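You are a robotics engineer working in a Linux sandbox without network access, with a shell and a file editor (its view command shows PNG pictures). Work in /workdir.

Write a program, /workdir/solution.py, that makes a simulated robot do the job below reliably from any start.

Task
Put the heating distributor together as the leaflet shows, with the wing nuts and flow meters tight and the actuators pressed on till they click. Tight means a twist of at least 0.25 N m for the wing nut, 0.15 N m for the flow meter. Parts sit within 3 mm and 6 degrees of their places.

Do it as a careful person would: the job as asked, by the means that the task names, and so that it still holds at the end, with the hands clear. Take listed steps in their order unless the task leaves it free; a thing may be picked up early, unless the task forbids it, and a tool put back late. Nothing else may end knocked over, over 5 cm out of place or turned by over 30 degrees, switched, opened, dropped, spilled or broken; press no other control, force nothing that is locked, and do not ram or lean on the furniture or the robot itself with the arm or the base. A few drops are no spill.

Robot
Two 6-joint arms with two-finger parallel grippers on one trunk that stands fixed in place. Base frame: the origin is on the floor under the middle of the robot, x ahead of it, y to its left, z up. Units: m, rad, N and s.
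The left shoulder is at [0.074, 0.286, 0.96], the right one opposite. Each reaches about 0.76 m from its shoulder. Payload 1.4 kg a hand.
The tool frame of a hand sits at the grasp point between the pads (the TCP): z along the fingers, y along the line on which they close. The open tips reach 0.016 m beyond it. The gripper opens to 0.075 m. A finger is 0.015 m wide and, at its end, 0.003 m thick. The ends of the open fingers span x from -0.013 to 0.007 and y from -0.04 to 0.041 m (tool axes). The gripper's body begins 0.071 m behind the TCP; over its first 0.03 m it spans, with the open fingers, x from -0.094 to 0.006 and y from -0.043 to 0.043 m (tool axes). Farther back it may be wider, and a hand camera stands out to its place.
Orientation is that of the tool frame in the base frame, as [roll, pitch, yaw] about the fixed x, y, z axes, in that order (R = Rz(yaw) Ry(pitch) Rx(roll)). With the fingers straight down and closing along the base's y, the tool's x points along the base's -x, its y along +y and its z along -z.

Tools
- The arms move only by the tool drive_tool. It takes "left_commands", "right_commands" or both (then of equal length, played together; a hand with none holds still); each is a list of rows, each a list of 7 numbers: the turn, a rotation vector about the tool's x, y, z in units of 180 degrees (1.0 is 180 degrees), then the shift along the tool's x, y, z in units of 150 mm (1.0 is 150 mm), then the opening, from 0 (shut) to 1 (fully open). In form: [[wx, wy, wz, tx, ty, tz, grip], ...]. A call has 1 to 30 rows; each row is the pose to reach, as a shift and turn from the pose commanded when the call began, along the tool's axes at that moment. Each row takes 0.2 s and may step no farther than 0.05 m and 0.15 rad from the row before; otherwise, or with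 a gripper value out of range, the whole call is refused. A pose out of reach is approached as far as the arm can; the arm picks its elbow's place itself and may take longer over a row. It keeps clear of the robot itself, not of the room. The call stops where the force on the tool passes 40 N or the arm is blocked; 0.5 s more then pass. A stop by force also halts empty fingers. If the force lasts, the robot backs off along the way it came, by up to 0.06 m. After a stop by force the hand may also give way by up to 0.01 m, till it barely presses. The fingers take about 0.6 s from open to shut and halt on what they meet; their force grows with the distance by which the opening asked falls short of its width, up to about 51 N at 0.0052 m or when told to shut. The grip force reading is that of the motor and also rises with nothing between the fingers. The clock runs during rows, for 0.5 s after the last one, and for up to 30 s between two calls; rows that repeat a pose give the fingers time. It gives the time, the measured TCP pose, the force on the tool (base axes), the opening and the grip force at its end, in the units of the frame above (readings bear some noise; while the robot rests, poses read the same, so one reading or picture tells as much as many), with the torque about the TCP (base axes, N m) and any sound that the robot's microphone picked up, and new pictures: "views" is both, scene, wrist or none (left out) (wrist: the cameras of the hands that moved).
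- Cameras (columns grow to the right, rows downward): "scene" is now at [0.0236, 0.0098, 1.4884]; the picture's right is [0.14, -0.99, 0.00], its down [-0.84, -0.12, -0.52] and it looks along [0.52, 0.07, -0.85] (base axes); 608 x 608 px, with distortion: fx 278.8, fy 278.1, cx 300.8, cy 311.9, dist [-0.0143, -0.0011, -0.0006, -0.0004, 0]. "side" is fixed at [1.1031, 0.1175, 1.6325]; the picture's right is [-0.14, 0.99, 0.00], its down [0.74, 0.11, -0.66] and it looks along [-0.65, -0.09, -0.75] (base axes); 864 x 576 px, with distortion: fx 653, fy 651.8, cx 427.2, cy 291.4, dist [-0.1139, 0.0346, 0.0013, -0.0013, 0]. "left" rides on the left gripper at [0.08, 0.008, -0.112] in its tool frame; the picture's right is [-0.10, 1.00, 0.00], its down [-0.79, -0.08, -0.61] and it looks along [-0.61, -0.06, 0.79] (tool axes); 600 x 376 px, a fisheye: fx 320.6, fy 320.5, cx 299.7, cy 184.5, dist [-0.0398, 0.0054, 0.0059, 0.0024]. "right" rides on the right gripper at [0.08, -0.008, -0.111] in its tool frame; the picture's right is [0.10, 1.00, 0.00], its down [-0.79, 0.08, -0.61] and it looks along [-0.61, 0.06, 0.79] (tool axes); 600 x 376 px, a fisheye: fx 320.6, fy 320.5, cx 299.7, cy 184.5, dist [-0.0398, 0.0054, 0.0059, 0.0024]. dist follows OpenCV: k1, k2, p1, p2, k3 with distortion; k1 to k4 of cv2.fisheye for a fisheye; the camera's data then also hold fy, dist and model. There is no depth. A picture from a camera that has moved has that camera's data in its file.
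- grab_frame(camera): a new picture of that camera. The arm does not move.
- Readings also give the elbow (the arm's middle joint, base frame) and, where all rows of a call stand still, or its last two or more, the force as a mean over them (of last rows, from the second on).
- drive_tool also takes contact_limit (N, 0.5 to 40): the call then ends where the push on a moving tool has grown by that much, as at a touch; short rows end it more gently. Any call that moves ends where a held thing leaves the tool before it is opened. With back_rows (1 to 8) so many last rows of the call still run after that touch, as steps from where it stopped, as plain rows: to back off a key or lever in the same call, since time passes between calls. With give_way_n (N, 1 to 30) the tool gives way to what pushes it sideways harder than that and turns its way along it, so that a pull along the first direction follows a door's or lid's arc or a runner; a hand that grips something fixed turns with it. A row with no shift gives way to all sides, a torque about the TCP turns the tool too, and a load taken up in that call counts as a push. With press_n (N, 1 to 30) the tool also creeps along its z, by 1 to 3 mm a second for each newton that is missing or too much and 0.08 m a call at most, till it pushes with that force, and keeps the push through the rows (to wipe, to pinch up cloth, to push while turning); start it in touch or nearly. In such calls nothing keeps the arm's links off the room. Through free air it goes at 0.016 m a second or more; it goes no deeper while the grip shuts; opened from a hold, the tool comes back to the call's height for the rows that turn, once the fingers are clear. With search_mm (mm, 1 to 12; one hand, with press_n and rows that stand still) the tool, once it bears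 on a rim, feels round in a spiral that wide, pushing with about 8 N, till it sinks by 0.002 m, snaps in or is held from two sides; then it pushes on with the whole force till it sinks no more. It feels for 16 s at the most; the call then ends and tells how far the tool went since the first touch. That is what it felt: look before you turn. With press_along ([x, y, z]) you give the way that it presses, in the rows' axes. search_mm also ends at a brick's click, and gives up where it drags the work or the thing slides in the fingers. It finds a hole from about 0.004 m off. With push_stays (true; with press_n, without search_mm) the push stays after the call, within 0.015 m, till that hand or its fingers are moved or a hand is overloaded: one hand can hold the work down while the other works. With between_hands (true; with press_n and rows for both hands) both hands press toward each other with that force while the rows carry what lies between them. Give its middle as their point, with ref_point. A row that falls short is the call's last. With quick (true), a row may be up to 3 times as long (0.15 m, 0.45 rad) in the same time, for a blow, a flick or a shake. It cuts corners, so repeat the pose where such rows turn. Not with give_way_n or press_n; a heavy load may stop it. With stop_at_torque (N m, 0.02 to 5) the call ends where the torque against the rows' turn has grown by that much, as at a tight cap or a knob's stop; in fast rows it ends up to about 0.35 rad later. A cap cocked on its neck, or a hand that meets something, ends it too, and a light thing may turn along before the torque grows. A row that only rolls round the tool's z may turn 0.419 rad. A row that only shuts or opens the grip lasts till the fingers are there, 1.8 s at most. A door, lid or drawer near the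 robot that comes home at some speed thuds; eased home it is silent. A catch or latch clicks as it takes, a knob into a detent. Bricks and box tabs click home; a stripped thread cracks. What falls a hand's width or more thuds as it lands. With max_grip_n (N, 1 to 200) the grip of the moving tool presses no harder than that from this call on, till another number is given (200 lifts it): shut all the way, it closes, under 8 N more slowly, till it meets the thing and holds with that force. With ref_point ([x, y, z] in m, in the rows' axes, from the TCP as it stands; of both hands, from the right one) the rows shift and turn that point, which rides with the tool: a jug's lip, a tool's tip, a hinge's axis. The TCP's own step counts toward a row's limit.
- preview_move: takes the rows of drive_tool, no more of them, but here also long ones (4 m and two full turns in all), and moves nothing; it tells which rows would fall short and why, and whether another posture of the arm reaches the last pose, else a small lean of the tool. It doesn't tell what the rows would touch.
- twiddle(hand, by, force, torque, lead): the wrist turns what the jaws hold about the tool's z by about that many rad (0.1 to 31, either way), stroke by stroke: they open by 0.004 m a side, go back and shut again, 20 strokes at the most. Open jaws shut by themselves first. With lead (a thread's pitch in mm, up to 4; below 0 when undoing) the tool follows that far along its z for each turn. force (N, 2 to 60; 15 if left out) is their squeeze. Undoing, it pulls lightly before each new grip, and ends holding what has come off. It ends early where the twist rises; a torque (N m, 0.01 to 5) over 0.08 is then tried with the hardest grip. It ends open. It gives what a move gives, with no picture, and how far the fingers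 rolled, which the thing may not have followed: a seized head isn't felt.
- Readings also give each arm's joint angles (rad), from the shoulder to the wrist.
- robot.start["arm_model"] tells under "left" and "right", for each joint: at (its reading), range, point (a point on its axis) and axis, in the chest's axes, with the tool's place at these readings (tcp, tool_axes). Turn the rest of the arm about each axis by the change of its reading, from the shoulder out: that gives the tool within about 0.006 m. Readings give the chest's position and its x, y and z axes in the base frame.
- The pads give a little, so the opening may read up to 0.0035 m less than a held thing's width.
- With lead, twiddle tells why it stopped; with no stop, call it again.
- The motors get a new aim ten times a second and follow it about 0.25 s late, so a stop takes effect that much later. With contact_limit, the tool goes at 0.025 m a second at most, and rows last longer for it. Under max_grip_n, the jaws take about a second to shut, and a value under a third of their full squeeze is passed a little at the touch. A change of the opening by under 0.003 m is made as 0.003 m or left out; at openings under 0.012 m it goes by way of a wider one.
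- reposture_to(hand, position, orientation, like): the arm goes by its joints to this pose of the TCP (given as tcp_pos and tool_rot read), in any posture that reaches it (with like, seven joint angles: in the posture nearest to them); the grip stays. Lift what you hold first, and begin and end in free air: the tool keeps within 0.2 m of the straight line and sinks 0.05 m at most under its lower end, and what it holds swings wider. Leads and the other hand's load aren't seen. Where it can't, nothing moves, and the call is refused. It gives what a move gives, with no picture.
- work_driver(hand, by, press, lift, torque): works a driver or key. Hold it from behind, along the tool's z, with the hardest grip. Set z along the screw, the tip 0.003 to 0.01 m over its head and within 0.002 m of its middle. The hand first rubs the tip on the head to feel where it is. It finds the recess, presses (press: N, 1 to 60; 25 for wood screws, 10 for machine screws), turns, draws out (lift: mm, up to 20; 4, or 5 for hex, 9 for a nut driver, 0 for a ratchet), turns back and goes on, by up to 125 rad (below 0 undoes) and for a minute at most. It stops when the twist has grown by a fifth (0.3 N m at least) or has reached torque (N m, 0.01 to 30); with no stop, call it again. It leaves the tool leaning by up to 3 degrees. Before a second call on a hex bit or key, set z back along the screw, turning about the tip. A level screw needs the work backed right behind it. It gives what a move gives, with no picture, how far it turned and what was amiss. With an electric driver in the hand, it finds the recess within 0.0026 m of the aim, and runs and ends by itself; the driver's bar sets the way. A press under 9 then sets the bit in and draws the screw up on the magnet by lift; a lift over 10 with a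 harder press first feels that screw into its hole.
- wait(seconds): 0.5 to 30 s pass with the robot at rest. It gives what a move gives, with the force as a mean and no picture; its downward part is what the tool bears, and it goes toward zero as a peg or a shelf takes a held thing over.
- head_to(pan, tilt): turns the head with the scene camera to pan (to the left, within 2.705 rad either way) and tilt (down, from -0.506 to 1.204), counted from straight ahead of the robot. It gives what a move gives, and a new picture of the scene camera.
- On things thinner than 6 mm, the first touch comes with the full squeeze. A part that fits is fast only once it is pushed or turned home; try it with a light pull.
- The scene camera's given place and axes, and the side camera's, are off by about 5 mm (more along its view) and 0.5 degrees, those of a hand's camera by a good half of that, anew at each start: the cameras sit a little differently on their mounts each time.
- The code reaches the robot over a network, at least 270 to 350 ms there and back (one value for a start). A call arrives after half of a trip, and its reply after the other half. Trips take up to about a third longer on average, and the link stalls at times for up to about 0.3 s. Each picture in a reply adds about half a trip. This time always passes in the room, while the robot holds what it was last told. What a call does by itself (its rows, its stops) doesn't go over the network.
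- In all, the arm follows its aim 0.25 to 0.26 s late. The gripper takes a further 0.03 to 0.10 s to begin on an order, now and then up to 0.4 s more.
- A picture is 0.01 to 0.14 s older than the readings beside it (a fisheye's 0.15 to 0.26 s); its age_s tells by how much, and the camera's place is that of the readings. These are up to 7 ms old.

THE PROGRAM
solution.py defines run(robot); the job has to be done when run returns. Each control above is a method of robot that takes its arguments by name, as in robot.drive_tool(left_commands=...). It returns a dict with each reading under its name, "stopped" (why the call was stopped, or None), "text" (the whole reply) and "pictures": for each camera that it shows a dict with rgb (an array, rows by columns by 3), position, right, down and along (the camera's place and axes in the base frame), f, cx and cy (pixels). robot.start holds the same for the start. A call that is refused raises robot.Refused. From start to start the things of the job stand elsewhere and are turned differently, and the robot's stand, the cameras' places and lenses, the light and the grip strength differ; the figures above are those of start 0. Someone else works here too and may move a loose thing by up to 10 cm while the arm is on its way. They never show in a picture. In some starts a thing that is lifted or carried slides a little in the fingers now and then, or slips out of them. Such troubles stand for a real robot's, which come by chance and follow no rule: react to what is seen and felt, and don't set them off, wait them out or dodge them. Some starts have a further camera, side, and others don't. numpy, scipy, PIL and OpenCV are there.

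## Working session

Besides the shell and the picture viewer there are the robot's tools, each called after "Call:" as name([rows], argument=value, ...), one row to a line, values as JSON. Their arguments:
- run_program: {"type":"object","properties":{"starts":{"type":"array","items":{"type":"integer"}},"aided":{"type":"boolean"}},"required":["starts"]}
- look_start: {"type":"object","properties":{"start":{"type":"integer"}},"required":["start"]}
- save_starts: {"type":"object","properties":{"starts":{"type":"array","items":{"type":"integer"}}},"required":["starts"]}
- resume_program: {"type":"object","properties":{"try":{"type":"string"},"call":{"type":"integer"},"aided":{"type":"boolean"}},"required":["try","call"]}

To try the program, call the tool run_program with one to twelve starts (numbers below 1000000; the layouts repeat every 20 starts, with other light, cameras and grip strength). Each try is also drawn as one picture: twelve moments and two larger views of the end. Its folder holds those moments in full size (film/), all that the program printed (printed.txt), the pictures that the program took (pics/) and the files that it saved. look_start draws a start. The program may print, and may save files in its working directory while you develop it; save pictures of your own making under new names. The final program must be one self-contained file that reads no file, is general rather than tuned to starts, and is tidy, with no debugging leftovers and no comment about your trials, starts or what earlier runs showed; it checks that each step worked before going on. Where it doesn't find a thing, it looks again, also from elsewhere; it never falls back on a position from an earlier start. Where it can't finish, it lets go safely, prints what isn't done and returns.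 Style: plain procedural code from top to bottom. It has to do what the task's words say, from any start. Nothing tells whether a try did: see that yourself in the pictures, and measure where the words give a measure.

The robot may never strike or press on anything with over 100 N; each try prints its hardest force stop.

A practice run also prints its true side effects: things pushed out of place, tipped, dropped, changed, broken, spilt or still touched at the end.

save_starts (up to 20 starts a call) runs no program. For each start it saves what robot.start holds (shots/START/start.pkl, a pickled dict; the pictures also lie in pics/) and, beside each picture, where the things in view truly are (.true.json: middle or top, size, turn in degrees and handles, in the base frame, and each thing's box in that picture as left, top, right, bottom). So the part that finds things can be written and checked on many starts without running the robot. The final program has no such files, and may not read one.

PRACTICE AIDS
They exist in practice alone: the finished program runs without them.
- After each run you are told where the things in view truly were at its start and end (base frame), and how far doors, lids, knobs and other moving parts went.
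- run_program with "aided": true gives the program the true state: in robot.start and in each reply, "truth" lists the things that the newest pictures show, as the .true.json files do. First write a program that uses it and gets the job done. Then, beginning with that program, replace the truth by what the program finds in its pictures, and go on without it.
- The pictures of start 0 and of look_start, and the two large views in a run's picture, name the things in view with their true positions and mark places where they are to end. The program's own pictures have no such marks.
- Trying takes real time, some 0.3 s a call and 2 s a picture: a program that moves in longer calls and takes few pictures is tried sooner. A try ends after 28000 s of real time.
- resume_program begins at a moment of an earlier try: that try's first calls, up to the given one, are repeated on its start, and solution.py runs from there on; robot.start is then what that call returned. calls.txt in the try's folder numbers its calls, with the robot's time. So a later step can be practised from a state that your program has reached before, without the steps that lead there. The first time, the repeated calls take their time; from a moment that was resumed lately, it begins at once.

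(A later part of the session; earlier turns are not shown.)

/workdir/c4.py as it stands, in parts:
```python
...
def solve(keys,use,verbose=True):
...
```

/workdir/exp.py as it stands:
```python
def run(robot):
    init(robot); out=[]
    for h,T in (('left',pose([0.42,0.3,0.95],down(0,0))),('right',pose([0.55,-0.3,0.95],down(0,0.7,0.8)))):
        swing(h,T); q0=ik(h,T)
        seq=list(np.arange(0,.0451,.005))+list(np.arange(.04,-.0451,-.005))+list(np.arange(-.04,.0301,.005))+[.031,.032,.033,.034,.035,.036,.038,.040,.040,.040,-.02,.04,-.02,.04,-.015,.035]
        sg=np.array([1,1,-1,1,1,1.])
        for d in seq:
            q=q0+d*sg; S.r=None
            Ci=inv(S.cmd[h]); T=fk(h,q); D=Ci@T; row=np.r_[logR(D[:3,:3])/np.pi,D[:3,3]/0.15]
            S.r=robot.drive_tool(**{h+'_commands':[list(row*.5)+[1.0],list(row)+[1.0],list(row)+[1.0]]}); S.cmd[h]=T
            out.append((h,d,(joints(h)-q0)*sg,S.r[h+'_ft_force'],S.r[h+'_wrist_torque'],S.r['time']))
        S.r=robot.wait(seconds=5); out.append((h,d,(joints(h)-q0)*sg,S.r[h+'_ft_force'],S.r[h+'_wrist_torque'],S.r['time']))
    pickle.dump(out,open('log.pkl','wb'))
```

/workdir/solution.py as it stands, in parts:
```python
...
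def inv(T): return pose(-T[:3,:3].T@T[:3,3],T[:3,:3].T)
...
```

```bash
cd /workdir && python3 - <<'E'
import pickle,numpy as np
np.set_printoptions(precision=1,suppress=True,linewidth=160)
for i,(h,d,q,F,M,t) in enumerate(pickle.load(open('runs/007_start5/log.pkl','rb'))):
    if h=='left' or i%61>42 or i%3==0: print(h[0],'%3.0f'%(d*1000),(q*1000).round(0).astype(int),F,M)
E
```

```text
l   0 [  5 -27 -34 -14  -5  14] [-8.3, 0.5, -2.6] [0.01, -0.02, -0.05]
l   5 [  9 -19 -20  -7  -3  14] [-7.0, 0.2, -3.1] [0.09, -0.06, 0.0]
l  10 [  9 -15 -18  -5  -3  14] [-7.3, -0.1, -2.2] [0.03, 0.0, 0.01]
l  15 [10 -5 -4  3  2 16] [-6.9, -0.4, -2.4] [0.03, -0.04, 0.02]
l  20 [12  1  1  7  5 16] [-6.0, -0.9, -2.2] [0.06, -0.02, 0.03]
l  25 [17  6  8 19  9 16] [-7.1, -0.6, -2.7] [0.04, -0.03, 0.03]
l  30 [24  6  8 19 19 17] [-5.2, 0.3, -2.1] [0.07, -0.03, 0.08]
l  35 [28  9 10 21 23 26] [-7.6, -1.3, -2.7] [0.07, -0.06, 0.07]
l  40 [35 13 13 28 26 31] [-7.3, -0.4, -2.1] [0.07, -0.05, 0.07]
l  45 [38 22 22 35 28 33] [-6.9, -1.1, -2.1] [0.08, -0.02, 0.05]
l  40 [37 22 22 35 28 33] [-6.9, -0.6, -2.4] [0.03, -0.08, 0.01]
l  35 [35 22 22 35 28 33] [-8.4, 0.2, -2.9] [0.06, -0.01, 0.07]
l  30 [33 22 22 33 26 31] [-2.9, 0.0, -0.7] [0.02, 0.04, -0.02]
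l  25 [30 20 22 30 26 31] [2.6, 0.2, 0.7] [-0.01, 0.04, -0.01]
l  20 [28 20 22 30 26 31] [1.6, 0.4, 0.5] [-0.03, 0.0, -0.08]
l  15 [19 20 22 23 23 28] [4.1, 0.9, 1.7] [-0.03, 0.05, -0.05]
l  10 [14 20 22 21 21 19] [4.1, 1.0, 0.9] [-0.06, 0.05, -0.02]
l   5 [ 9 20 17 14 18 17] [5.0, 1.3, 1.5] [-0.04, 0.02, -0.05]
l   0 [ 9 20 15 14 14 14] [6.1, 0.3, 2.9] [-0.02, 0.05, -0.03]
l  -5 [ 2 20  6  7  7  3] [5.6, 2.1, 1.2] [-0.05, 0.04, -0.05]
l -10 [-3 16  4  2  0  3] [7.2, 0.5, 2.0] [-0.07, 0.04, -0.07]
l -15 [-7  6 -6 -9 -2  0] [7.2, 0.4, 1.2] [-0.06, 0.08, -0.06]
l -20 [-14   6  -8  -9  -9 -10] [3.8, 1.0, 0.5] [-0.06, 0.02, -0.1]
l -25 [-21  -5 -18 -19 -12 -12] [6.8, 0.3, 2.1] [-0.05, 0.04, -0.05]
l -30 [-26  -5 -18 -19 -19 -19] [6.0, 1.3, 1.2] [-0.06, 0.04, -0.06]
l -35 [-30 -17 -30 -31 -22 -26] [7.4, 1.2, 2.1] [-0.05, 0.07, -0.05]
l -40 [-31 -17 -30 -31 -22 -30] [4.8, 0.9, 1.2] [-0.04, 0.05, -0.04]
l -45 [-38 -19 -30 -31 -31 -37] [6.2, 0.7, 0.9] [-0.07, 0.02, -0.03]
l -40 [-38 -20 -32 -31 -31 -37] [6.6, -0.1, 2.3] [-0.02, 0.04, -0.06]
l -35 [-37 -20 -30 -31 -31 -35] [2.8, -0.9, 0.9] [-0.04, 0.01, -0.01]
l -30 [-35 -19 -30 -30 -29 -35] [-1.1, 0.4, -1.5] [-0.02, -0.05, 0.04]
l -25 [-31 -20 -30 -31 -28 -35] [1.9, -1.0, 0.6] [0.01, 0.02, 0.06]
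l -20 [-26 -20 -30 -30 -28 -31] [-1.9, -0.7, -1.9] [0.05, -0.03, 0.05]
l -15 [-21 -19 -30 -26 -26 -23] [-2.0, -0.5, -0.7] [0.05, -0.06, 0.06]
l -10 [-19 -19 -30 -23 -26 -21] [-4.0, -0.1, -1.3] [0.06, -0.06, 0.03]
l  -5 [-10 -19 -29 -19 -16 -17] [-4.9, -0.4, -1.0] [0.08, -0.01, 0.03]
l  -0 [ -3 -15 -13  -7 -12  -7] [-7.3, 0.1, -2.5] [0.1, -0.03, 0.08]
l   5 [  0 -12 -10   0  -9  -5] [-8.4, 0.1, -2.6] [0.05, -0.05, 0.05]
l  10 [  2  -8 -10   2  -5   0] [-7.3, -0.4, -2.7] [0.06, -0.05, 0.06]
l  15 [ 12  -8 -10   3   4   5] [-7.3, -1.1, -2.0] [0.02, -0.05, 0.03]
l  20 [14 -3 -4  7  4  9] [-8.0, -1.6, -2.2] [0.06, -0.06, 0.04]
l  25 [21  1 -1 12 14 17] [-7.8, -0.5, -1.5] [0.06, -0.01, 0.07]
l  30 [23  4  6 16 19 19] [-6.3, -0.8, -2.0] [0.06, -0.03, 0.02]
l  31 [23  4  6 16 19 19] [-7.4, -0.4, -1.3] [0.12, -0.02, 0.05]
l  32 [26  9  6 16 21 23] [-7.0, -0.7, -2.5] [0.06, -0.05, 0.04]
l  33 [26  9  8 17 21 24] [-6.9, -0.4, -2.4] [0.05, -0.03, 0.07]
l  34 [30 15 13 23 25 24] [-6.9, -0.2, -2.9] [0.07, -0.04, 0.05]
l  35 [30 13 13 23 25 24] [-4.7, 0.2, -1.8] [0.03, 0.01, 0.06]
l  36 [30 15 13 23 25 24] [-3.9, -0.8, -1.0] [0.05, -0.03, 0.02]
l  38 [30 15 13 23 25 24] [-5.1, -0.3, -0.8] [0.05, -0.01, 0.04]
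l  40 [33 18 17 28 26 30] [-8.0, -1.0, -2.3] [0.1, -0.03, 0.04]
l  40 [35 20 20 31 28 30] [-7.6, -1.8, -1.5] [0.04, -0.04, 0.02]
l  40 [35 20 20 31 28 30] [-7.8, -0.8, -1.6] [0.04, -0.04, 0.04]
l -20 [-16   2 -11  -9  -5  -9] [7.7, 0.1, 1.9] [-0.03, 0.05, -0.05]
l  40 [37  9 -1 17 28 26] [-7.8, -0.5, -2.4] [0.08, 0.0, 0.04]
l -20 [-17   8  -8 -11  -5 -10] [6.7, 0.8, 2.4] [-0.1, 0.05, -0.05]
l  40 [37 18 13 23 23 24] [-6.9, -0.8, -2.9] [0.06, -0.04, 0.08]
l -15 [-10  11  -3  -5   0   2] [6.5, 0.5, 1.3] [-0.05, 0.01, -0.07]
l  35 [31 13 10 19 23 21] [-5.9, -1.4, -2.6] [0.06, 0.0, 0.04]
l  35 [31 13 11 21 25 23] [-5.9, -1.2, -1.8] [0.06, -0.05, 0.06]
r   0 [-1 29 20 16 -8 11] [6.5, 0.7, 0.9] [0.06, 0.12, -0.02]
r  15 [ 4 29 16 16 -5 13] [3.4, -1.2, -0.9] [0.08, -0.03, 0.04]
r  30 [20 29 16 16 14 18] [-2.5, -1.0, -1.1] [-0.01, -0.06, 0.11]
r  45 [39 31 18 24 34 34] [-6.4, -1.6, -2.7] [0.02, -0.06, 0.08]
r  30 [34 31 23 30 32 32] [1.3, 0.9, 0.1] [-0.03, 0.06, -0.01]
r  15 [18 29 23 30 20 25] [3.3, 1.0, 0.8] [-0.03, 0.03, -0.06]
r   0 [ 9 27 16 19 14 13] [5.8, 0.5, 0.5] [-0.01, 0.07, -0.07]
r -15 [-10  15  -3   0  -7  -6] [5.5, 1.3, 0.2] [-0.01, 0.11, -0.07]
r -30 [-27  -1 -10 -11 -22 -16] [6.8, 0.4, 1.2] [-0.01, 0.09, -0.07]
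r -45 [-40 -16 -33 -28 -34 -36] [5.6, 1.4, 0.5] [0.03, 0.04, -0.06]
r -30 [-33 -16 -33 -28 -31 -34] [1.5, -1.1, -0.3] [0.02, 0.02, 0.01]
r -15 [-24 -16 -33 -28 -29 -23] [-2.5, -1.3, -0.8] [0.02, -0.03, 0.07]
r  -0 [ -8 -15 -27 -19 -17 -11] [-5.3, -0.9, -1.0] [0.05, -0.05, 0.1]
r  15 [ 8 -4 -3  2  0  8] [-5.0, -1.4, -0.7] [0.02, -0.06, 0.09]
r  30 [23 10  6 12 20 20] [-7.6, -1.9, -1.7] [0.01, -0.05, 0.11]
r  32 [25 10  7 12 21 22] [-6.1, -1.8, -0.5] [-0.01, -0.03, 0.06]
r  33 [27 10  7 12 21 24] [-5.8, -2.2, -0.8] [0.0, -0.06, 0.07]
r  34 [27 13  9 14 23 24] [-6.3, -0.8, -1.8] [0.02, -0.07, 0.06]
r  35 [27 13  9 14 23 24] [-6.5, -2.4, -1.5] [0.03, -0.06, 0.07]
r  36 [28 13 11 14 25 24] [-5.8, -1.1, -0.7] [0.03, -0.02, 0.07]
r  38 [30 18 16 21 25 27] [-6.9, -1.3, -1.5] [0.0, -0.11, 0.1]
r  40 [32 18 18 23 27 27] [-7.6, -2.1, -2.1] [0.05, -0.04, 0.09]
r  40 [32 18 18 24 27 29] [-7.0, -1.7, -1.3] [0.03, -0.08, 0.07]
r  40 [32 20 20 24 27 29] [-6.4, -0.6, -1.6] [0.01, -0.06, 0.08]
r -20 [-19   8  -3   5  -8  -9] [6.7, 0.3, 0.4] [-0.02, 0.1, -0.12]
r  40 [34 15 11 19 25 29] [-7.4, -1.4, -1.4] [0.01, -0.07, 0.05]
r -20 [-17   8 -10  -5  -8  -8] [6.8, 0.9, 1.3] [0.02, 0.09, -0.04]
r  40 [37 20 16 14 25 29] [-6.4, -1.3, -1.2] [-0.03, -0.08, 0.08]
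r -15 [-10  10  -7  -4  -5  -3] [6.8, 1.2, 1.0] [-0.01, 0.06, -0.07]
r  35 [30 13 14 17 21 27] [-6.7, -1.2, -1.6] [0.03, -0.09, 0.08]
r  35 [30 13 18 19 23 29] [-5.7, -1.5, -2.6] [0.03, -0.1, 0.09]
```

```bash
mkdir -p /workdir/src && cd /workdir/src && cat > p1_base.py <<'E'
"""Assemble the heating distributor: bars, straps, wing nuts, flow meters, actuators.

Lengths are in metres unless a name or docstring says mm. A pose is a 4x4 matrix in the base frame.
"""
import functools
import itertools
from types import SimpleNamespace

import cv2
import numpy as np
from scipy.optimize import least_squares
from scipy.spatial import ConvexHull
from scipy.spatial.transform import Rotation

TABLE = 0.74
HANDS = ('left', 'right')
X, Y, Z = np.eye(3)
S = SimpleNamespace()


class Setback(Exception):
    """A step did not work out; the caller looks again and retries."""


# ---------------------------------------------------------------- geometry

def unit(v):
    return v / (np.linalg.norm(v, axis=-1, keepdims=True) + 1e-12)


def spin(axis, angle):
    """Rotation matrix about the x (0), y (1) or z (2) axis."""
    i, j = (axis + 1) % 3, (axis + 2) % 3
    matrix = np.eye(3)
    matrix[i, i] = matrix[j, j] = np.cos(angle)
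    matrix[j, i] = np.sin(angle)
    matrix[i, j] = -matrix[j, i]
    return matrix


def pose(position=(0, 0, 0), rotation=np.eye(3)):
    matrix = np.eye(4)
    matrix[:3, :3], matrix[:3, 3] = rotation, position
    return matrix


def inverse(a):
    return pose(-a[:3, :3].T @ a[:3, 3], a[:3, :3].T)


def apply(a, points):
    return np.asarray(points, float) @ a[:3, :3].T + a[:3, 3]


def to_vector(a):
    return np.r_[a[:3, 3], Rotation.from_matrix(a[:3, :3]).as_rotvec()]


def from_vector(v):
    return pose(v[:3], Rotation.from_rotvec(np.array(v[3:], float)).as_matrix())


def lifted(a, height):
    return pose(Z * height) @ a


def backed(a, distance):
    return a @ pose(-Z * distance)


def apart(a, b):
    """Distance and angle between two poses."""
    step = to_vector(inverse(a) @ b)
    return np.linalg.norm(step[:3]), np.linalg.norm(step[3:])


def heading(v):
    return np.arctan2(v[1], v[0])


# ---------------------------------------------------------------- arm kinematics
# Joints: base yaw, shoulder, elbow, wrist pitch, wrist yaw, roll.

BASE = {'left': np.array([0.06, 0.3, 0.96]), 'right': np.array([0.06, -0.3, 0.96])}
SIGN = {'left': np.array([-1, 1, 1, 1, -1, -1]), 'right': np.ones(6)}
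LOW = np.array([-2.5, -1.535, 0.26, -1.535, -1.535, -2.059])
HIGH = np.array([2.5, 2.059, 3.054, 1.535, 1.535, 2.059])
AXES = (2, 1, 1, 1, 0, 2)
LINKS = np.array([[0.02, 0, 0], [0, 0, 0.264], [-0.06, 0, 0.245], [0, 0, 0.074], [0, 0, 0], [0.044, 0, 0.1663]])
FRICTION = np.array([0.005, 0.022, 0.021, 0.014, 0.014, 0.012])
BACKLASH = np.array([0.004, 0.0015, 0.0004, 0.0017, 0.0037, 0.0055])


def chain(hand, q):
    """The tool pose, and a point on and the direction of each joint axis."""
    rotation, point, points, axes = np.eye(3), BASE[hand], [], []
    for axis, angle, link in zip(AXES, q, LINKS):
        points.append(point)
        axes.append(rotation[:, axis])
        rotation = rotation @ spin(axis, angle)
        point = point + rotation @ link
    return pose(point, rotation), np.array(points), np.array(axes)


def forward(hand, q):
    return chain(hand, q)[0]


def solve_joints(hand, tool, margin=0.0):
    """Joint angles that reach a tool pose and stay `margin` inside their limits, or None."""
    wrist = tool[:3, 3] - tool[:3, :3] @ LINKS[5] - BASE[hand]
    yaw = heading(wrist)
    turned = spin(2, -yaw) @ tool[:3, :3]
    pitch = np.arctan2(turned[0, 2], turned[2, 2]) % (2 * np.pi)
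    out = np.hypot(wrist[0], wrist[1]) - LINKS[0, 0] - LINKS[3, 2] * np.sin(pitch)
    up = wrist[2] - LINKS[3, 2] * np.cos(pitch)
    upper, fore = LINKS[1, 2], np.hypot(LINKS[2, 0], LINKS[2, 2])
    cosine = (out ** 2 + up ** 2 - upper ** 2 - fore ** 2) / (2 * upper * fore)
    if abs(cosine) > 1:
        return None
    bend = np.arccos(cosine)
    shoulder = np.arctan2(out, up) - np.arctan2(fore * np.sin(bend), upper + fore * cosine)
    elbow = bend + np.arctan2(-LINKS[2, 0], LINKS[2, 2])
    q = np.array([yaw, shoulder, elbow, pitch - shoulder - elbow, -np.arcsin(np.clip(turned[1, 2], -1, 1)),
                  np.arctan2(turned[1, 0], turned[1, 1])])
    return q if slack(hand, q) >= margin else None


def slack(hand, q):
    """How far the joints are from their limits, as the motors read them."""
    read = q - S.arm[hand].offset
    return min((read - LOW).min(), (HIGH - read).min())


def pointing(azimuth, tilt=0.0, roll=0.0):
    """Tool rotation with the fingers down, tipped towards an azimuth; at no roll the camera trails."""
    return spin(2, azimuth) @ spin(1, -tilt) @ spin(2, roll) @ np.diag([-1.0, 1, -1])


def bearing(hand, point):
    return heading(point - BASE[hand])


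def radius(hand, point):
    return np.linalg.norm((point - BASE[hand])[:2])


# ---------------------------------------------------------------- moving the arms
# A joint stops short of its aim by its friction. `lead` (-1 to 1) is the side on which the aim lies.

def begin(robot):
    S.robot, S.reply, S.things, S.arm = robot, robot.start, [], {}
    S.random = np.random.default_rng(0)
    for hand in HANDS:
        S.arm[hand] = SimpleNamespace(offset=np.zeros(6), mount=np.eye(4), lead=np.zeros(6), aim=readings(hand),
                                      width=0.075, load=None, hold=None)


def readings(hand):
    read = np.array(S.reply[hand + '_joint angles'])[[0, 1, 3, 4, 5, 6]]
    return SIGN[hand] * (read - [0, 0, 0, 0, np.pi / 2, 0])


def joints(hand):
    return readings(hand) + S.arm[hand].offset - BACKLASH * S.arm[hand].lead


def tool_pose(hand):
    return forward(hand, joints(hand))


def opening(hand):
    return S.reply[hand + '_opening']


def anchor(hand):
    """Take the aim to lie within the friction of where the arm has come to rest."""
    S.arm[hand].aim = readings(hand) + FRICTION * S.arm[hand].lead


def drive(hand, aims, width=None, **options):
    """Send motor aims as rows. Returns whether all of them were played."""
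    arm = S.arm[hand]
    arm.width = arm.width if width is None else float(np.clip(width, 0, 0.075))
    steps = []
    for before, after in zip([arm.aim] + list(aims), aims):
        distance, angle = apart(forward(hand, before), forward(hand, after))
        count = int(max(distance / 0.04, angle / 0.125, np.abs(after - before).max() / 0.2)) + 1
        steps += list(np.linspace(before, after, count + 1)[1:])
    for first in range(0, len(steps), 30):
        part, start = steps[first:first + 30], inverse(forward(hand, arm.aim))
        rows = [np.r_[to_vector(start @ forward(hand, q))[[3, 4, 5, 0, 1, 2]], arm.width] for q in part]
        rows = np.array(rows) / [np.pi, np.pi, np.pi, 0.15, 0.15, 0.15, 0.075]
        S.reply = S.robot.drive_tool(**{hand + '_commands': rows.tolist()}, **options)
        arm.aim = part[-1]
        if S.reply['stopped'] or 'out of reach' in S.reply['text']:
            anchor(hand)
            return False
    return True


def follow(hand, path, width=None, free=True, **options):
    """Move through joint positions, one row each, aiming ahead by the friction."""
    arm = S.arm[hand]
    start = last = joints(hand)
    lead, aims = arm.lead, []
    for q in path:
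        lead = np.clip(lead + (q - last) / 0.001, -1, 1)
        if not aims:
            aims.append(start - arm.offset + (FRICTION + BACKLASH) * (0.8 * lead + 0.2 * arm.lead))
        aims.append(np.clip(q - arm.offset + (FRICTION + BACKLASH) * lead, LOW + 0.01, HIGH - 0.01))
        last = q
    done = drive(hand, aims + aims[-1:], width, **options)
    moved = np.abs(np.array(path) - start).max(0) > 0.02
    arm.lead = np.where(moved | (not done), lead, np.clip((arm.aim - readings(hand)) / FRICTION, -1, 1))
    if free or not done:
        anchor(hand)
    return done


def straight(hand, start, goal, stride=0.01):
    """Joint positions along a straight line of the tool, or None."""
    distance, angle = apart(start, goal)
    count = int(max(distance / stride, angle / (6 * stride))) + 1
    step = to_vector(inverse(start) @ goal)
    path = [solve_joints(hand, start @ from_vector(step * k / count)) for k in range(1, count + 1)]
    return None if any(q is None for q in path) else path


def shift(hand, goal, stride=0.01, **options):
    path = straight(hand, tool_pose(hand), goal, stride)
    if path is None:
        raise Setback('the %s arm cannot go straight to its goal' % hand)
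    return follow(hand, path, **options)


def settle(hand, goal, within=0.002, tries=3, **options):
    """Correct what is left of a move."""
    for _ in range(tries):
        distance, angle = apart(tool_pose(hand), goal)
        if distance < within and angle < 0.025:
            break
        shift(hand, goal, **options)


def nudge(hand, point, offset):
    """Move a point that rides with the tool a little sideways, by the wrist alone, which sticks least."""
    q = joints(hand)
    _, points, axes = chain(hand, q)
    effect = np.cross(axes[3:5], point - points[3:5])[:, :2].T
    q[3:5] += np.linalg.solve(effect.T @ effect + 1e-4 * np.eye(2), effect.T @ offset[:2])
    arm = S.arm[hand]
    lead = arm.lead * [0.3, 0.3, 0.3, 1, 1, 0.3]
    lead[3:5] = np.clip(lead[3:5] + (q - joints(hand))[3:5] / 0.001, -1, 1)
    aim = q - arm.offset + FRICTION * lead + BACKLASH * np.r_[arm.lead[:3], lead[3:5], arm.lead[5]]
    drive(hand, [(arm.aim + aim) / 2, aim, aim])
    arm.lead = lead
    anchor(hand)


def set_jaws(hand, width, force=200):
    drive(hand, [S.arm[hand].aim] * 2, width, max_grip_n=force)


E
cat > p2_shapes.py <<'E'
# ---------------------------------------------------------------- shapes, as sets of convex solids (given in mm)

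WOOD, STEEL, BRASS, RED, BLUE, WHITE, GREY, HOLE, GLASS, HAND = range(10)
ALONG_X = spin(1, np.pi / 2)


def solid(corners, stuff, pitch=3.0):
    """A convex solid, with samples (point, direction, both face normals) every `pitch` mm of its edges."""
    corners = np.array(corners, float) / 1000
    hull, samples = ConvexHull(corners), []
    for i, (triangle, neighbours) in enumerate(zip(hull.simplices, hull.neighbors)):
        for k, j in enumerate(neighbours):
            a, b = corners[np.delete(triangle, k)]
            normals, length = hull.equations[[i, j], :3], np.linalg.norm(b - a)
            if pitch and j > i and normals[0] @ normals[1] < 0.99999 and length > 0.0008:
                count = max(1, round(1000 * length / pitch))
                samples += [np.r_[a + (b - a) * (n + 0.5) / count, (b - a) / length, normals.ravel()]
                            for n in range(count)]
    distinct = np.unique(hull.equations.round(5) + 0.0, axis=0, return_index=True)[1]
    return SimpleNamespace(planes=hull.equations[distinct], edges=np.reshape(samples, (-1, 12)),
                           triangles=corners[hull.simplices], stuff=stuff)


def box(xs, ys, zs, stuff, pitch=3.0):
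    return solid(list(itertools.product(xs, ys, zs)), stuff, pitch)


def rod(rings, stuff, at=(0, 0, 0), turn=np.eye(3), sides=20, pitch=2.0):
    """A body of revolution through rings of (radius, height)."""
    grow = 1 if sides < 10 else 2 / (1 + np.cos(np.pi / sides))
    corners = [spin(2, 2 * np.pi * k / sides) @ (grow * r, 0, z) for r, z in rings for k in range(sides)]
    return solid(apply(pose(at, turn), corners), stuff, pitch)


def shape(solids):
    triangles = np.vstack([s.triangles for s in solids])
    return SimpleNamespace(planes=np.vstack([s.planes for s in solids]), triangles=triangles,
                           first=np.cumsum([0] + [len(s.planes) for s in solids[:-1]]),
                           stuff=np.array([s.stuff for s in solids]), edges=np.vstack([s.edges for s in solids]),
                           edge_stuff=np.repeat([s.stuff for s in solids], [len(s.edges) for s in solids]),
                           low=triangles.min((0, 1)), high=triangles.max((0, 1)))


def skin(form, pitch):
    """Points about `pitch` apart all over a shape."""
    points = [form.triangles.reshape(-1, 3)]
    for corners in form.triangles:
        n = int(np.linalg.norm(corners - corners[[1, 2, 0]], axis=1).max() / pitch) + 1
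        points.append(np.array([(i, j, n - i - j) for i in range(n + 1) for j in range(n + 1 - i)]) / n @ corners)
    points = np.vstack(points)
    return points[np.unique((points / pitch).round(), axis=0, return_index=True)[1]]


def stand_shape():
    """Origin on the table under the middle; FLOW lies at +y and the valve ends go to -x."""
    solids = [box((-135, 135), (-98, 98), (0, 12), WOOD),
              box((-88, 88), (19, 91), (12, 12.4), RED), box((-88, 88), (-91, -19), (12, 12.4), BLUE)]
    for side in (-1, 1):
        across = (side * 95, side * 116)
        solids += [box(across, (-77, 77), (12, 44), STEEL, 0), box(across, (-94, 94), (12, 15), STEEL, 0),
                   rod([(4, 44), (4, 105), (3, 106)], STEEL, (side * 105.5, 0, 0), sides=12)]
        solids += [box(across, (y - 2, y + 2), (44, 64), STEEL, 0) for y in (-75, -35, 35, 75)]
    return shape(solids)


def bar_shape(colour):
    """Origin in the middle of the tube, bosses up, valve end at -x."""
    solids = [box((-120, 120), (-16, 16), (-16, 16), STEEL, 6),
              rod([(20.5, 120), (20.5, 131)], BRASS, turn=ALONG_X, sides=6),
              rod([(20.5, -131), (20.5, -120)], BRASS, turn=ALONG_X, sides=6),
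              rod([(13.3, -168), (13.3, -131)], STEEL, turn=ALONG_X, sides=14, pitch=4),
              box((-171.4, -127), (-5.3, 5.3), (23.7, 33.5), colour),
              box((-90, 90), (-16.3, 16.3), (-7.7, 2.6), colour, 5)]
    for x in (-50, 0, 50):
        solids.append(rod([(9, -42), (9, -16)], BRASS, (x, 0, 0), sides=10, pitch=0))
        if colour == RED:
            solids += [rod([(12.7, 16), (12.7, 27.7)], BRASS, (x, 0, 0)),
                       rod([(6.7, 27.5), (6.7, 27.8)], HOLE, (x, 0, 0), sides=14)]
        else:
            solids.append(rod([(14, 16), (14, 26.5)], BRASS, (x, 0, 0)))
    return shape(solids)


def strap_shape():
    """Origin on the table under the hole, length along y."""
    return shape([box((-11, 11), (-77, 77), (0, 15), STEEL), rod([(4.7, 14.9), (4.7, 15.1)], HOLE, sides=14)])


def nut_shape():
    """Like the other small parts: origin in the middle of the underside, axis along z. Wings along x."""
    outline = [(7, 1.5), (16.4, 6.9), (20.9, 17), (17.4, 22), (11.7, 20.9), (7, 11.7)]
    wings = [solid([(side * x, y, z) for x, z in outline for y in (-1.4, 1.4)], STEEL, 1.2) for side in (-1, 1)]
    return shape([rod([(8, 0), (8, 10)], STEEL)] + wings)


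def meter_shape():
    return shape([rod([(5.9, 0), (6.8, 1), (6.8, 11)], BRASS, sides=14), rod([(11.6, 11), (11.6, 16)], BRASS, sides=12),
                  rod([(11.5, 16), (13, 17.5), (13, 32.5), (11.5, 34)], RED),
                  rod([(7.2, 34), (7.2, 62), (5.2, 64)], GLASS, sides=14)])


def actuator_shape():
    return shape([rod([(18, 0), (18, 14.7)], GREY, sides=24), rod([(14.8, -0.2), (14.8, 0.2)], HOLE, sides=24),
                  rod([(18, 14.7), (20, 17.2), (20, 45.6), (16.4, 50)], WHITE, sides=24),
                  rod([(7.4, 50), (7.4, 52.5)], BLUE, sides=14)])


@functools.lru_cache(None)
def finger_shape(width):
    """Both fingers in the tool frame at an opening in mm."""
    tip = [(5.9, 0, 16), (5.9, 3, 16), (-7.5, 0, 14.5), (-7.5, 2, 14.5)]
    knee = [(7, 0, -11), (-25.9, 0, -11), (6.1, 7.6, -11), (-25.9, 4, -11)]
    root = [(7, 4, -50), (7.1, 22.5, -50), (-54, 0, -50), (-54, 20, -50)]
    return shape([solid([(x, side * (width / 2 + y), z) for x, y, z in corners], HAND, pitch)
                  for side in (-1, 1) for corners, pitch in ((tip + knee, 1.5), (knee + root, 3))])


@functools.lru_cache(None)
def palm_shape(width):
    """Finger carriers, body and camera in the tool frame."""
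    reach = max(43, width / 2 + 30)
    return shape([box((-95, 8), (-reach, reach), (-71, -52), HAND, 0), box((-94, 8), (-44, 44), (-101, -71), HAND, 0)])


CAMERA = shape([box((72, 110), (-23, 23), (-144, -103), HAND, 0), box((-15, 72), (-15, 15), (-134, -112), HAND, 0)])
SHAPES = {'stand': stand_shape(), 'red bar': bar_shape(RED), 'blue bar': bar_shape(BLUE), 'strap': strap_shape(),
          'nut': nut_shape(), 'meter': meter_shape(), 'actuator': actuator_shape(),
          'holder': shape([box((-92, 92), (-28, 28), (0, 22), WOOD)]),
          'rest': shape([box((-115, 115), (-78, 78), (0, 12), WOOD)]
                        + [box((side * 92, side * 115), (-78, 78), (0, 48), WOOD) for side in (-1, 1)])}
TRUNK = shape([box((-80, 145), (-445, 445), (815, 875), HAND, 0), box((-70, 70), (-70, 70), (0, 1500), HAND, 0)])


def add_thing(kind, where, form=None):
    thing = SimpleNamespace(kind=kind, pose=where, shape=form or SHAPES[kind], place=None)
    S.things.append(thing)
    return thing


def things_of(*kinds):
    return [thing for thing in S.things if thing.kind in kinds]


E
cat > p3_vision.py <<'E'
# ---------------------------------------------------------------- pictures

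# Mean and spread of log(R/G), log(B/G) and log(G) for each stuff.
TINT = np.array([[.21, -.33, 4.9], [0, 0, 4.6], [.2, -.8, 4.8], [1.3, .25, 3.8], [-.7, .6, 4.3], [0, 0, 5.2],
                 [-.03, .06, 4.5], [.15, -.25, 3.4], [.03, -.03, 4.8], [0, 0, 4.0]])
SPREAD = np.array([[.05, .08, .4], [.06, .1, .8], [.08, .22, .6], [.35, .2, .5], [.25, .2, .5], [.04, .06, .35],
                   [.05, .08, .5], [.2, .3, .4], [.07, .1, .4], [.05, .05, .5]])


def look(camera):
    """A new picture, with the camera's corrected pose."""
    S.reply = S.robot.grab_frame(camera=camera)
    picture = S.reply['pictures'][camera]
    left, _, right = np.linalg.svd(np.array([picture['right'], picture['down'], picture['along']]).T)
    view = SimpleNamespace(camera=camera, rgb=picture['rgb'], lens=picture, screens=[],
                           pose=pose(picture['position'], left @ right))
    view.linear = cv2.GaussianBlur((view.rgb.astype(np.float32) / 255) ** 2.2, (0, 0), 0.6)
    if camera in HANDS:
        arm, width = S.arm[camera], round(1000 * opening(camera))
        view.joints = joints(camera) - arm.offset
        view.mount = inverse(forward(camera, readings(camera))) @ view.pose
        view.tool = tool_pose(camera)
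        view.pose = view.tool @ arm.mount @ view.mount
        view.screens = [(finger_shape(width), view.tool), (palm_shape(width), view.tool)]
    return view


def project(view, local):
    """Pixels of points in the camera's frame."""
    lens, k = view.lens, view.lens['dist']
    if lens['model'] == 'fisheye':
        off = np.hypot(local[..., 0], local[..., 1]) + 1e-12
        angle = np.arctan2(off, local[..., 2])
        flat = local[..., :2] * (angle * np.polyval([k[3], k[2], k[1], k[0], 1], angle ** 2) / off)[..., None]
    else:
        a, b = local[..., 0] / local[..., 2], local[..., 1] / local[..., 2]
        r = a * a + b * b
        scale = np.polyval([k[4], k[1], k[0], 1], r)
        flat = np.stack([a * scale + 2 * k[2] * a * b + k[3] * (r + 2 * a * a),
                         b * scale + k[2] * (r + 2 * b * b) + 2 * k[3] * a * b], -1)
    return flat * [lens['f'], lens['fy']] + [lens['cx'], lens['cy']]


def pixels(view, points):
    return project(view, apply(inverse(view.pose), points))


def in_frame(view, points, border=5):
    local = apply(inverse(view.pose), points)
    at = project(view, local)
    return (unit(local)[..., 2] > 0.3) & np.all((at > border) & (at < np.array(view.rgb.shape[1::-1]) - border), -1)


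def rays(view, at):
    """Directions in the base frame through pixels."""
    lens, at = view.lens, np.array(at, float)
    matrix = np.array([[lens['f'], 0, lens['cx']], [0, lens['fy'], lens['cy']], [0, 0, 1]])
    undistort = cv2.fisheye.undistortPoints if lens['model'] == 'fisheye' else cv2.undistortPoints
    flat = undistort(at.reshape(-1, 1, 2), matrix, np.array(lens['dist'], float)).reshape(at.shape)
    return unit(np.concatenate([flat, np.ones_like(flat[..., :1])], -1)) @ view.pose[:3, :3].T


def on_plane(view, at, height):
    ray = rays(view, at)
    return view.pose[:3, 3] + ray * ((height - view.pose[2, 3]) / np.minimum(ray[..., 2:], -1e-3))


def cast(scene, origin, directions):
    """Distance to and stuff of what rays hit first among (shape, pose) pairs; wood where they hit nothing."""
    nearest, stuff = np.full(len(directions), np.inf), np.full(len(directions), WOOD)
    for form, where in scene:
        start, along = apply(inverse(where), origin), directions @ where[:3, :3] + 1e-12
        ends = np.sort([(form.low - start) / along, (form.high - start) / along], axis=0)
        near = np.nonzero(ends[0].max(1) <= ends[1].min(1))[0]
        slope = along[near] @ form.planes[:, :3].T + 1e-15
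        meet = -(form.planes[:, :3] @ start + form.planes[:, 3]) / slope
        enter = np.maximum.reduceat(np.where(slope < 0, meet, -np.inf), form.first, axis=1)
        leave = np.minimum.reduceat(np.where(slope > 0, meet, np.inf), form.first, axis=1)
        enter[(enter > leave) | (enter < 0)] = np.inf
        hit = enter.min(1) < nearest[near]
        nearest[near[hit]], stuff[near[hit]] = enter.min(1)[hit], form.stuff[enter.argmin(1)[hit]]
    return nearest, stuff


def tints(rgb):
    level = np.log(rgb + 10.0)
    return np.stack([level[..., 0] - level[..., 1], level[..., 2] - level[..., 1], level[..., 1]], -1)


# ---------------------------------------------------------------- fitting a shape's outline to a picture

def outline(view, form, where, others):
    """Visible edge samples between two stuffs: the samples, stuff inside and outside, and the way outwards."""
    edges = form.edges
    sight = edges[:, :3] - apply(inverse(where), view.pose[:3, 3])
    rim = ((sight * edges[:, 6:9]).sum(1) < 0) != ((sight * edges[:, 9:]).sum(1) < 0)
    rim &= in_frame(view, apply(where, edges[:, :3]))
    edges, sight, own = edges[rim], sight[rim], form.edge_stuff[rim]
    distance = np.linalg.norm(sight, axis=1)
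    out = unit(np.cross(sight, edges[:, 3:6]))
    out *= np.sign((out * (edges[:, 6:9] + edges[:, 9:])).sum(1) + 1e-9)[:, None]
    probes = np.vstack([unit(sight) + out * k / view.lens['f'] for k in (-0.05, -1.5, 1.5)])
    depth, stuff = cast([(form, where)] + others, view.pose[:3, 3], unit(probes) @ where[:3, :3].T)
    depth, stuff = depth.reshape(3, -1), stuff.reshape(3, -1)
    seen = (depth[0] > distance - 0.002) & (depth[2] > distance - 0.004)
    seen &= (stuff[0] == own) & (stuff[1] == own) & (stuff[2] != own)
    return edges[seen], own[seen], stuff[2, seen], out[seen]


def find_edges(view, form, where, others, reach):
    """For each outline sample: how the pose moves it, how far off the picture's edge is, and how clear it is."""
    edges, inner, outer, out = outline(view, form, where, others)
    if not len(edges):
        return np.zeros((0, 6)), np.zeros(0), np.zeros(0)
    relative = inverse(view.pose) @ where
    local = apply(relative, edges[:, :3])
    at = project(view, local)
    flow = np.stack([(project(view, local + 1e-5 * relative[:3, k]) - at) / 1e-5 for k in range(3)], -1)
    along = unit(np.einsum('nij,nj->ni', flow, edges[:, 3:6]))
    normal = along[:, ::-1] * [1, -1]
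    normal *= np.sign(np.einsum('ni,nij,nj->n', normal, flow, out))[:, None]
    pull = np.einsum('ni,nij->nj', normal, flow)
    steps = np.arange(-reach - 2, reach + 2.1, 0.5)
    line = at[:, None] + steps[:, None] * normal[:, None]
    profile = np.mean([cv2.remap(view.linear, (line + k * along[:, None]).astype(np.float32), None, cv2.INTER_LINEAR,
                                 borderMode=cv2.BORDER_REPLICATE) for k in (-1, 0, 1)], axis=0)
    shown = 255 * profile ** (1 / 2.2)
    tint, contrast = tints(shown), TINT[inner] - TINT[outer]
    weight = contrast / (SPREAD[inner] ** 2 + SPREAD[outer] ** 2)
    likeness = np.einsum('nsk,nk->ns', tint[:, :-8] - tint[:, 8:], weight / (weight * contrast).sum(1)[:, None])
    slope = np.linalg.norm(profile[:, 5:-3] - profile[:, 3:-5], axis=2)
    sharp = np.linalg.norm(shown[:, 5:-3] - shown[:, 3:-5], axis=2)
    peak = (slope[:, 1:-1] >= slope[:, :-2]) & (slope[:, 1:-1] > slope[:, 2:])
    clear = (np.clip((likeness - 0.15) / 0.4, 0, 1) * sharp / (sharp + 8))[:, 1:-1] * peak
    rows, best = np.arange(len(edges)), (clear * np.exp(-0.5 * (steps[5:-5] / reach) ** 2)).argmax(1)
    a, b, c = (slope[rows, best + k] for k in range(3))
    off = steps[5:-5][best] + 0.5 * np.clip(0.5 * (a - c) / np.minimum(a - 2 * b + c, -1e-6), -1, 1)
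    return np.hstack([pull, np.cross(edges[:, :3], pull)]), off, clear[rows, best]


def fit(sightings, guess, doubt, reaches=(10, 7, 5, 3, 2, 2)):
    """Refine a pose. A sighting is (view, shape, shape's pose relative to the fitted one, things in the way).

    `doubt` is the spread of the guess along and about its own axes. Gives the pose, the share and number of
    outline samples that agree, and the information matrix.
    """
    where, prior = guess, np.diag(1 / np.square(doubt))
    for reach in reaches:
        parts = []
        for view, form, relative, others in sightings:
            motion, off, clear = find_edges(view, form, where @ relative, others, reach)
            pull = motion[:, :3] @ relative[:3, :3].T
            turn = motion[:, 3:] @ relative[:3, :3].T + np.cross(relative[:3, 3], pull)
            parts.append(np.column_stack([pull, turn, off, clear]))
        parts = np.vstack(parts)
        motion, off, clear = parts[:, :6], parts[:, 6], parts[:, 7]
        step, strayed = np.zeros(6), to_vector(inverse(guess) @ where)
        for scale in np.geomspace(reach, max(0.5, reach / 5), 6):
            weight = clear / (1 + ((off - motion @ step) / scale) ** 2) ** 2 / max(1, reach / 3) ** 2
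            information = motion.T @ (motion * weight[:, None]) + prior
            step = np.linalg.solve(information, motion.T @ (weight * off) - prior @ strayed)
        where = where @ from_vector(step)
    hits = ((np.abs(off - motion @ step) < 1) & (clear > 0.2)).sum()
    return SimpleNamespace(pose=where, share=hits / max(1, len(off)), hits=hits, information=information)


def scene_around(view, *left_out):
    """What may hide a thing or lie behind it in a view."""
    return view.screens + [(thing.shape, thing.pose) for thing in S.things
                           if thing.kind in SHAPES and not any(thing is other for other in left_out)]


def fit_thing(view, thing, doubt, reaches=(10, 7, 5, 3, 2, 2), guess=None):
    sighting = (view, thing.shape, np.eye(4), scene_around(view, thing))
    return fit([sighting], thing.pose if guess is None else guess, doubt, reaches)


E
cat > p4_plan.py <<'E'
# ---------------------------------------------------------------- keeping clear

@functools.lru_cache(None)
def hand_points(width):
    """Points on the hand at an opening in mm, and the room that each needs."""
    fingers = skin(finger_shape(width), 0.005)
    tips = [(x, side * (width / 2000 + y), z) for side in (-1, 1) for x, y, z in ((.006, .003, .016), (-.0075, .002, .0145))]
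    fingers = np.vstack([fingers, tips])
    body = np.vstack([skin(palm_shape(width), 0.016), skin(CAMERA, 0.016)])
    return np.vstack([fingers, body]), np.r_[0.001 + 0.05 * (0.016 - fingers[:, 2]), np.full(len(body), 0.007)]


@functools.lru_cache(None)
def load_points(kind):
    return skin(SHAPES[kind], 0.012 if 'bar' in kind else 0.006)


def arm_points(hand, q, width):
    tool, points, _ = chain(hand, q)
    near, room = hand_points(5 * int(np.ceil(width / 0.005 - 0.01)))
    links = [np.linspace(points[2], points[3], 8), np.linspace(points[3], points[4], 3),
             np.linspace(points[4], apply(tool, (-0.044, 0, -0.125)), 3)]
    return np.vstack([apply(tool, near)] + links), np.r_[room, np.full(14, 0.045)]


def gap(points, room, left_out=(), enough=0.03):
    """The least spare room between points and the table, the trunk and the things."""
    room = np.broadcast_to(room, len(points))
    least = min(enough, (points[:, 2] - room).min() - TABLE)
    scene = [(thing.shape, thing.pose, 0) for thing in S.things if not any(thing is other for other in left_out)]
    for form, where, extra in scene + [(TRUNK, np.eye(4), 0.012)]:
        local = (points - where[:3, 3]) @ where[:3, :3]
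        near = np.maximum(form.low - local, local - form.high).max(1) - room - extra < least
        if near.any():
            beyond = local[near] @ form.planes[:, :3].T + form.planes[:, 3]
            least = min(least, (np.maximum.reduceat(beyond, form.first, axis=1).min(1) - room[near]).min() - extra)
    return least


def arm_gap(hand, q, width, left_out=()):
    return gap(*arm_points(hand, q, width), left_out)


def travel_gap(hand, q):
    """Spare room round the arm and its load."""
    arm = S.arm[hand]
    if arm.load is None:
        return arm_gap(hand, q, max(arm.width, opening(hand)))
    points, room = arm_points(hand, q, opening(hand))
    carried = apply(forward(hand, q) @ arm.hold, load_points(arm.load.kind))
    return gap(np.vstack([points, carried]), np.r_[room, np.full(len(carried), 0.002)], [arm.load])


def sweep(hand, start, goal, stride):
    """Evenly spaced joint positions after `start` up to `goal`, with the tool about `stride` apart."""
    count = int(max(np.abs(goal - start) * [0.5, 0.4, 0.35, 0.3, 0.25, 0.25]) / stride) + 1
    return list(np.linspace(start, goal, count + 1)[1:])


def route(hand, goal, margin=0.02):
    """Corners of a way to a joint position that keeps `margin` clear, or as clear as its ends are."""
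    start = joints(hand)
    ends = [(forward(hand, q)[:3, 3], travel_gap(hand, q) - 0.002) for q in (start, goal)]

    def passable(a, b):
        for q in sweep(hand, a, b, 0.015):
            point = forward(hand, q)[:3, 3]
            if travel_gap(hand, q) < min([margin] + [spare + 0.2 * np.linalg.norm(point - end) for end, spare in ends]):
                return False
        return True

    def ways_out(q):
        tool = forward(hand, q)
        outs = [solve_joints(hand, lifted(backed(tool, back), up), 0.05)
                for back, up in ((0, 0.04), (0.05, 0), (0, 0.09), (0.06, 0.06), (0, 0.15), (0.1, 0.1))]
        outs += [q + [0, -0.4, 0.3, 0, 0, 0], q + [0, -0.7, 0.5, 0, 0, 0]]
        return [q] + [out for out in outs if out is not None and slack(hand, out) > 0.05 and passable(q, out)]

    if passable(start, goal):
        return [start, goal]
    pairs = sorted(itertools.product(ways_out(start), ways_out(goal)),
                   key=lambda pair: np.abs(np.diff([start, *pair, goal], axis=0)).max(1).sum())
    for a, b in pairs:
        if passable(a, b):
            return [start, a, b, goal]
    for a, b in pairs[::-1] * 3:
        between = (a + b) / 2 + S.random.normal(0, 0.3, 6) + [0, -0.3, 0, 0, 0, 0]
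        if slack(hand, between) > 0.05 and passable(a, between) and passable(between, b):
            return [start, a, between, b, goal]
    raise Setback('no clear way for the %s arm' % hand)


def travel(hand, goal, margin=0.02, width=None):
    """Go to a joint position, round whatever is in the way."""
    arm = S.arm[hand]
    corners = route(hand, goal, margin)
    stride = 0.035 if arm.load is None else 0.022
    path = [q for a, b in zip(corners, corners[1:]) if b is not a for q in sweep(hand, a, b, stride)]
    if not follow(hand, path[:-1] + sweep(hand, ([corners[0]] + path)[-2], goal, stride / 2.5), width):
        raise Setback('the %s arm was stopped on its way' % hand)


def park(hand):
    side = 1 if hand == 'left' else -1
    rest = np.array([1.3 * side, -0.3, 1.9, 1.1, 0, 0])
    if np.abs(joints(hand) - rest).max() > 0.2:
        travel(hand, rest, 0.028)


E
cat > p5_calib.py <<'E'
# ---------------------------------------------------------------- calibration on the stand

def viewpoint(hand, target, distance, roll, tilt, swing=0.0):
    """Joint position with a point in the open part of the hand camera's picture, or None."""
    rotation = pointing(bearing(hand, target) + swing, tilt, roll)
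    sight = np.array([0.08, 0, -0.112]) + distance * unit(np.array([-0.33, 0, 1]))
    return solve_joints(hand, pose(target - rotation @ sight, rotation), 0.2)


def refit_arms(sightings):
    """Find the joint offsets and the stand's place that explain the pictures of it best."""
    stand = things_of('stand')[0]

    def misfit(unknown):
        where = S.stand_seen @ from_vector([unknown[12], unknown[13], 0, 0, 0, unknown[14]])
        rows = [unknown / ([0.04] * 12 + [0.006, 0.006, 0.015])]
        for view, seen, weight in sightings:
            offset = unknown[6 * HANDS.index(view.camera):][:6]
            camera = forward(view.camera, view.joints + offset) @ S.arm[view.camera].mount @ view.mount
            rows.append(weight @ to_vector(inverse(camera @ seen) @ where))
        return np.concatenate(rows)

    unknown = least_squares(misfit, np.zeros(15), x_scale=0.01, loss='soft_l1', f_scale=2).x
    S.arm['left'].offset, S.arm['right'].offset = unknown[:6], unknown[6:12]
    stand.pose = S.stand_seen @ from_vector([unknown[12], unknown[13], 0, 0, 0, unknown[14]])


def sight_stand(view, stand, unsure):
    """Fit the stand in a hand picture; while `unsure`, from guesses all round its expected place."""
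    turns = [(0, 0)] + [(a, b) for a in (-0.11, 0, 0.11) for b in (-0.11, 0, 0.11) if unsure and (a or b)]
    fits = []
    for a, b in turns:
        guess = view.pose @ from_vector([0, 0, 0, a, b, 0]) @ inverse(view.pose) @ stand.pose
        sighting = (view, stand.shape, np.eye(4), view.screens)
        fits.append(fit([sighting], guess, [0.02] * 3 + [0.06] * 3, (24, 20, 16, 12, 8, 5, 3, 2, 2)))
        if fits[-1].share > 0.6:
            break
    return max(fits, key=lambda found: found.hits)


def calibrate():
    """Learn where the hands truly are from pictures of the stand's coloured panels and of the fingers."""
    stand, sightings = things_of('stand')[0], []
    S.stand_seen = stand.pose
    for hand in sorted(HANDS, key=lambda name: radius(name, stand.pose[:3, 3])):
        views = []
        for roll, swing in [(0, 0), (0.7, 0.4), (1.5, -0.3), (0.4, -0.5), (-0.4, 0.5), (-1.5, 0.3), (-0.8, -0.4),
                            (0, 0.1), (1, 0), (-1, 0), (0.2, 0.3), (-0.2, -0.3)]:
            tilts = np.arange(0, 1.3, 0.15)[::1 if len(views) % 2 else -1]
            spots = (viewpoint(hand, stand.pose[:3, 3], distance, roll, tilt, swing)
                     for distance in (0.27, 0.32, 0.38, 0.45) for tilt in tilts)
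            least = 0.05 if len(views) < 2 else 0.025
            q = next((q for q in spots if q is not None and gap(*arm_points(hand, q, 0.075), enough=0.06) > least), None)
            if q is None or len(views) == 8:
                continue
            travel(hand, q, 0.028)
            view = look(hand)
            found = sight_stand(view, stand, len(views) < 3)
            if found.share > 0.4 and found.hits > 60:
                spread = 4 * np.linalg.inv(found.information) + np.diag(np.square([0.0012] * 3 + [0.005] * 3))
                sightings.append((view, inverse(view.pose) @ found.pose, np.linalg.cholesky(np.linalg.inv(spread)).T))
                views.append(view)
                refit_arms(sightings)
        if len(views) < 3:
            raise Setback('the %s camera could not make out the stand' % hand)
        for view in views:
            view.pose = view.mount
        fingers = [(view, view.screens[0][0], np.eye(4), [(view.screens[1][0], np.eye(4))]) for view in views]
        S.arm[hand].mount = inverse(fit(fingers, np.eye(4), [0.002] * 3 + [0.004] * 3, (10, 8, 5, 3, 2, 2)).pose)
        refit_arms(sightings)
        park(hand)


E
cat > dev.py <<'E'
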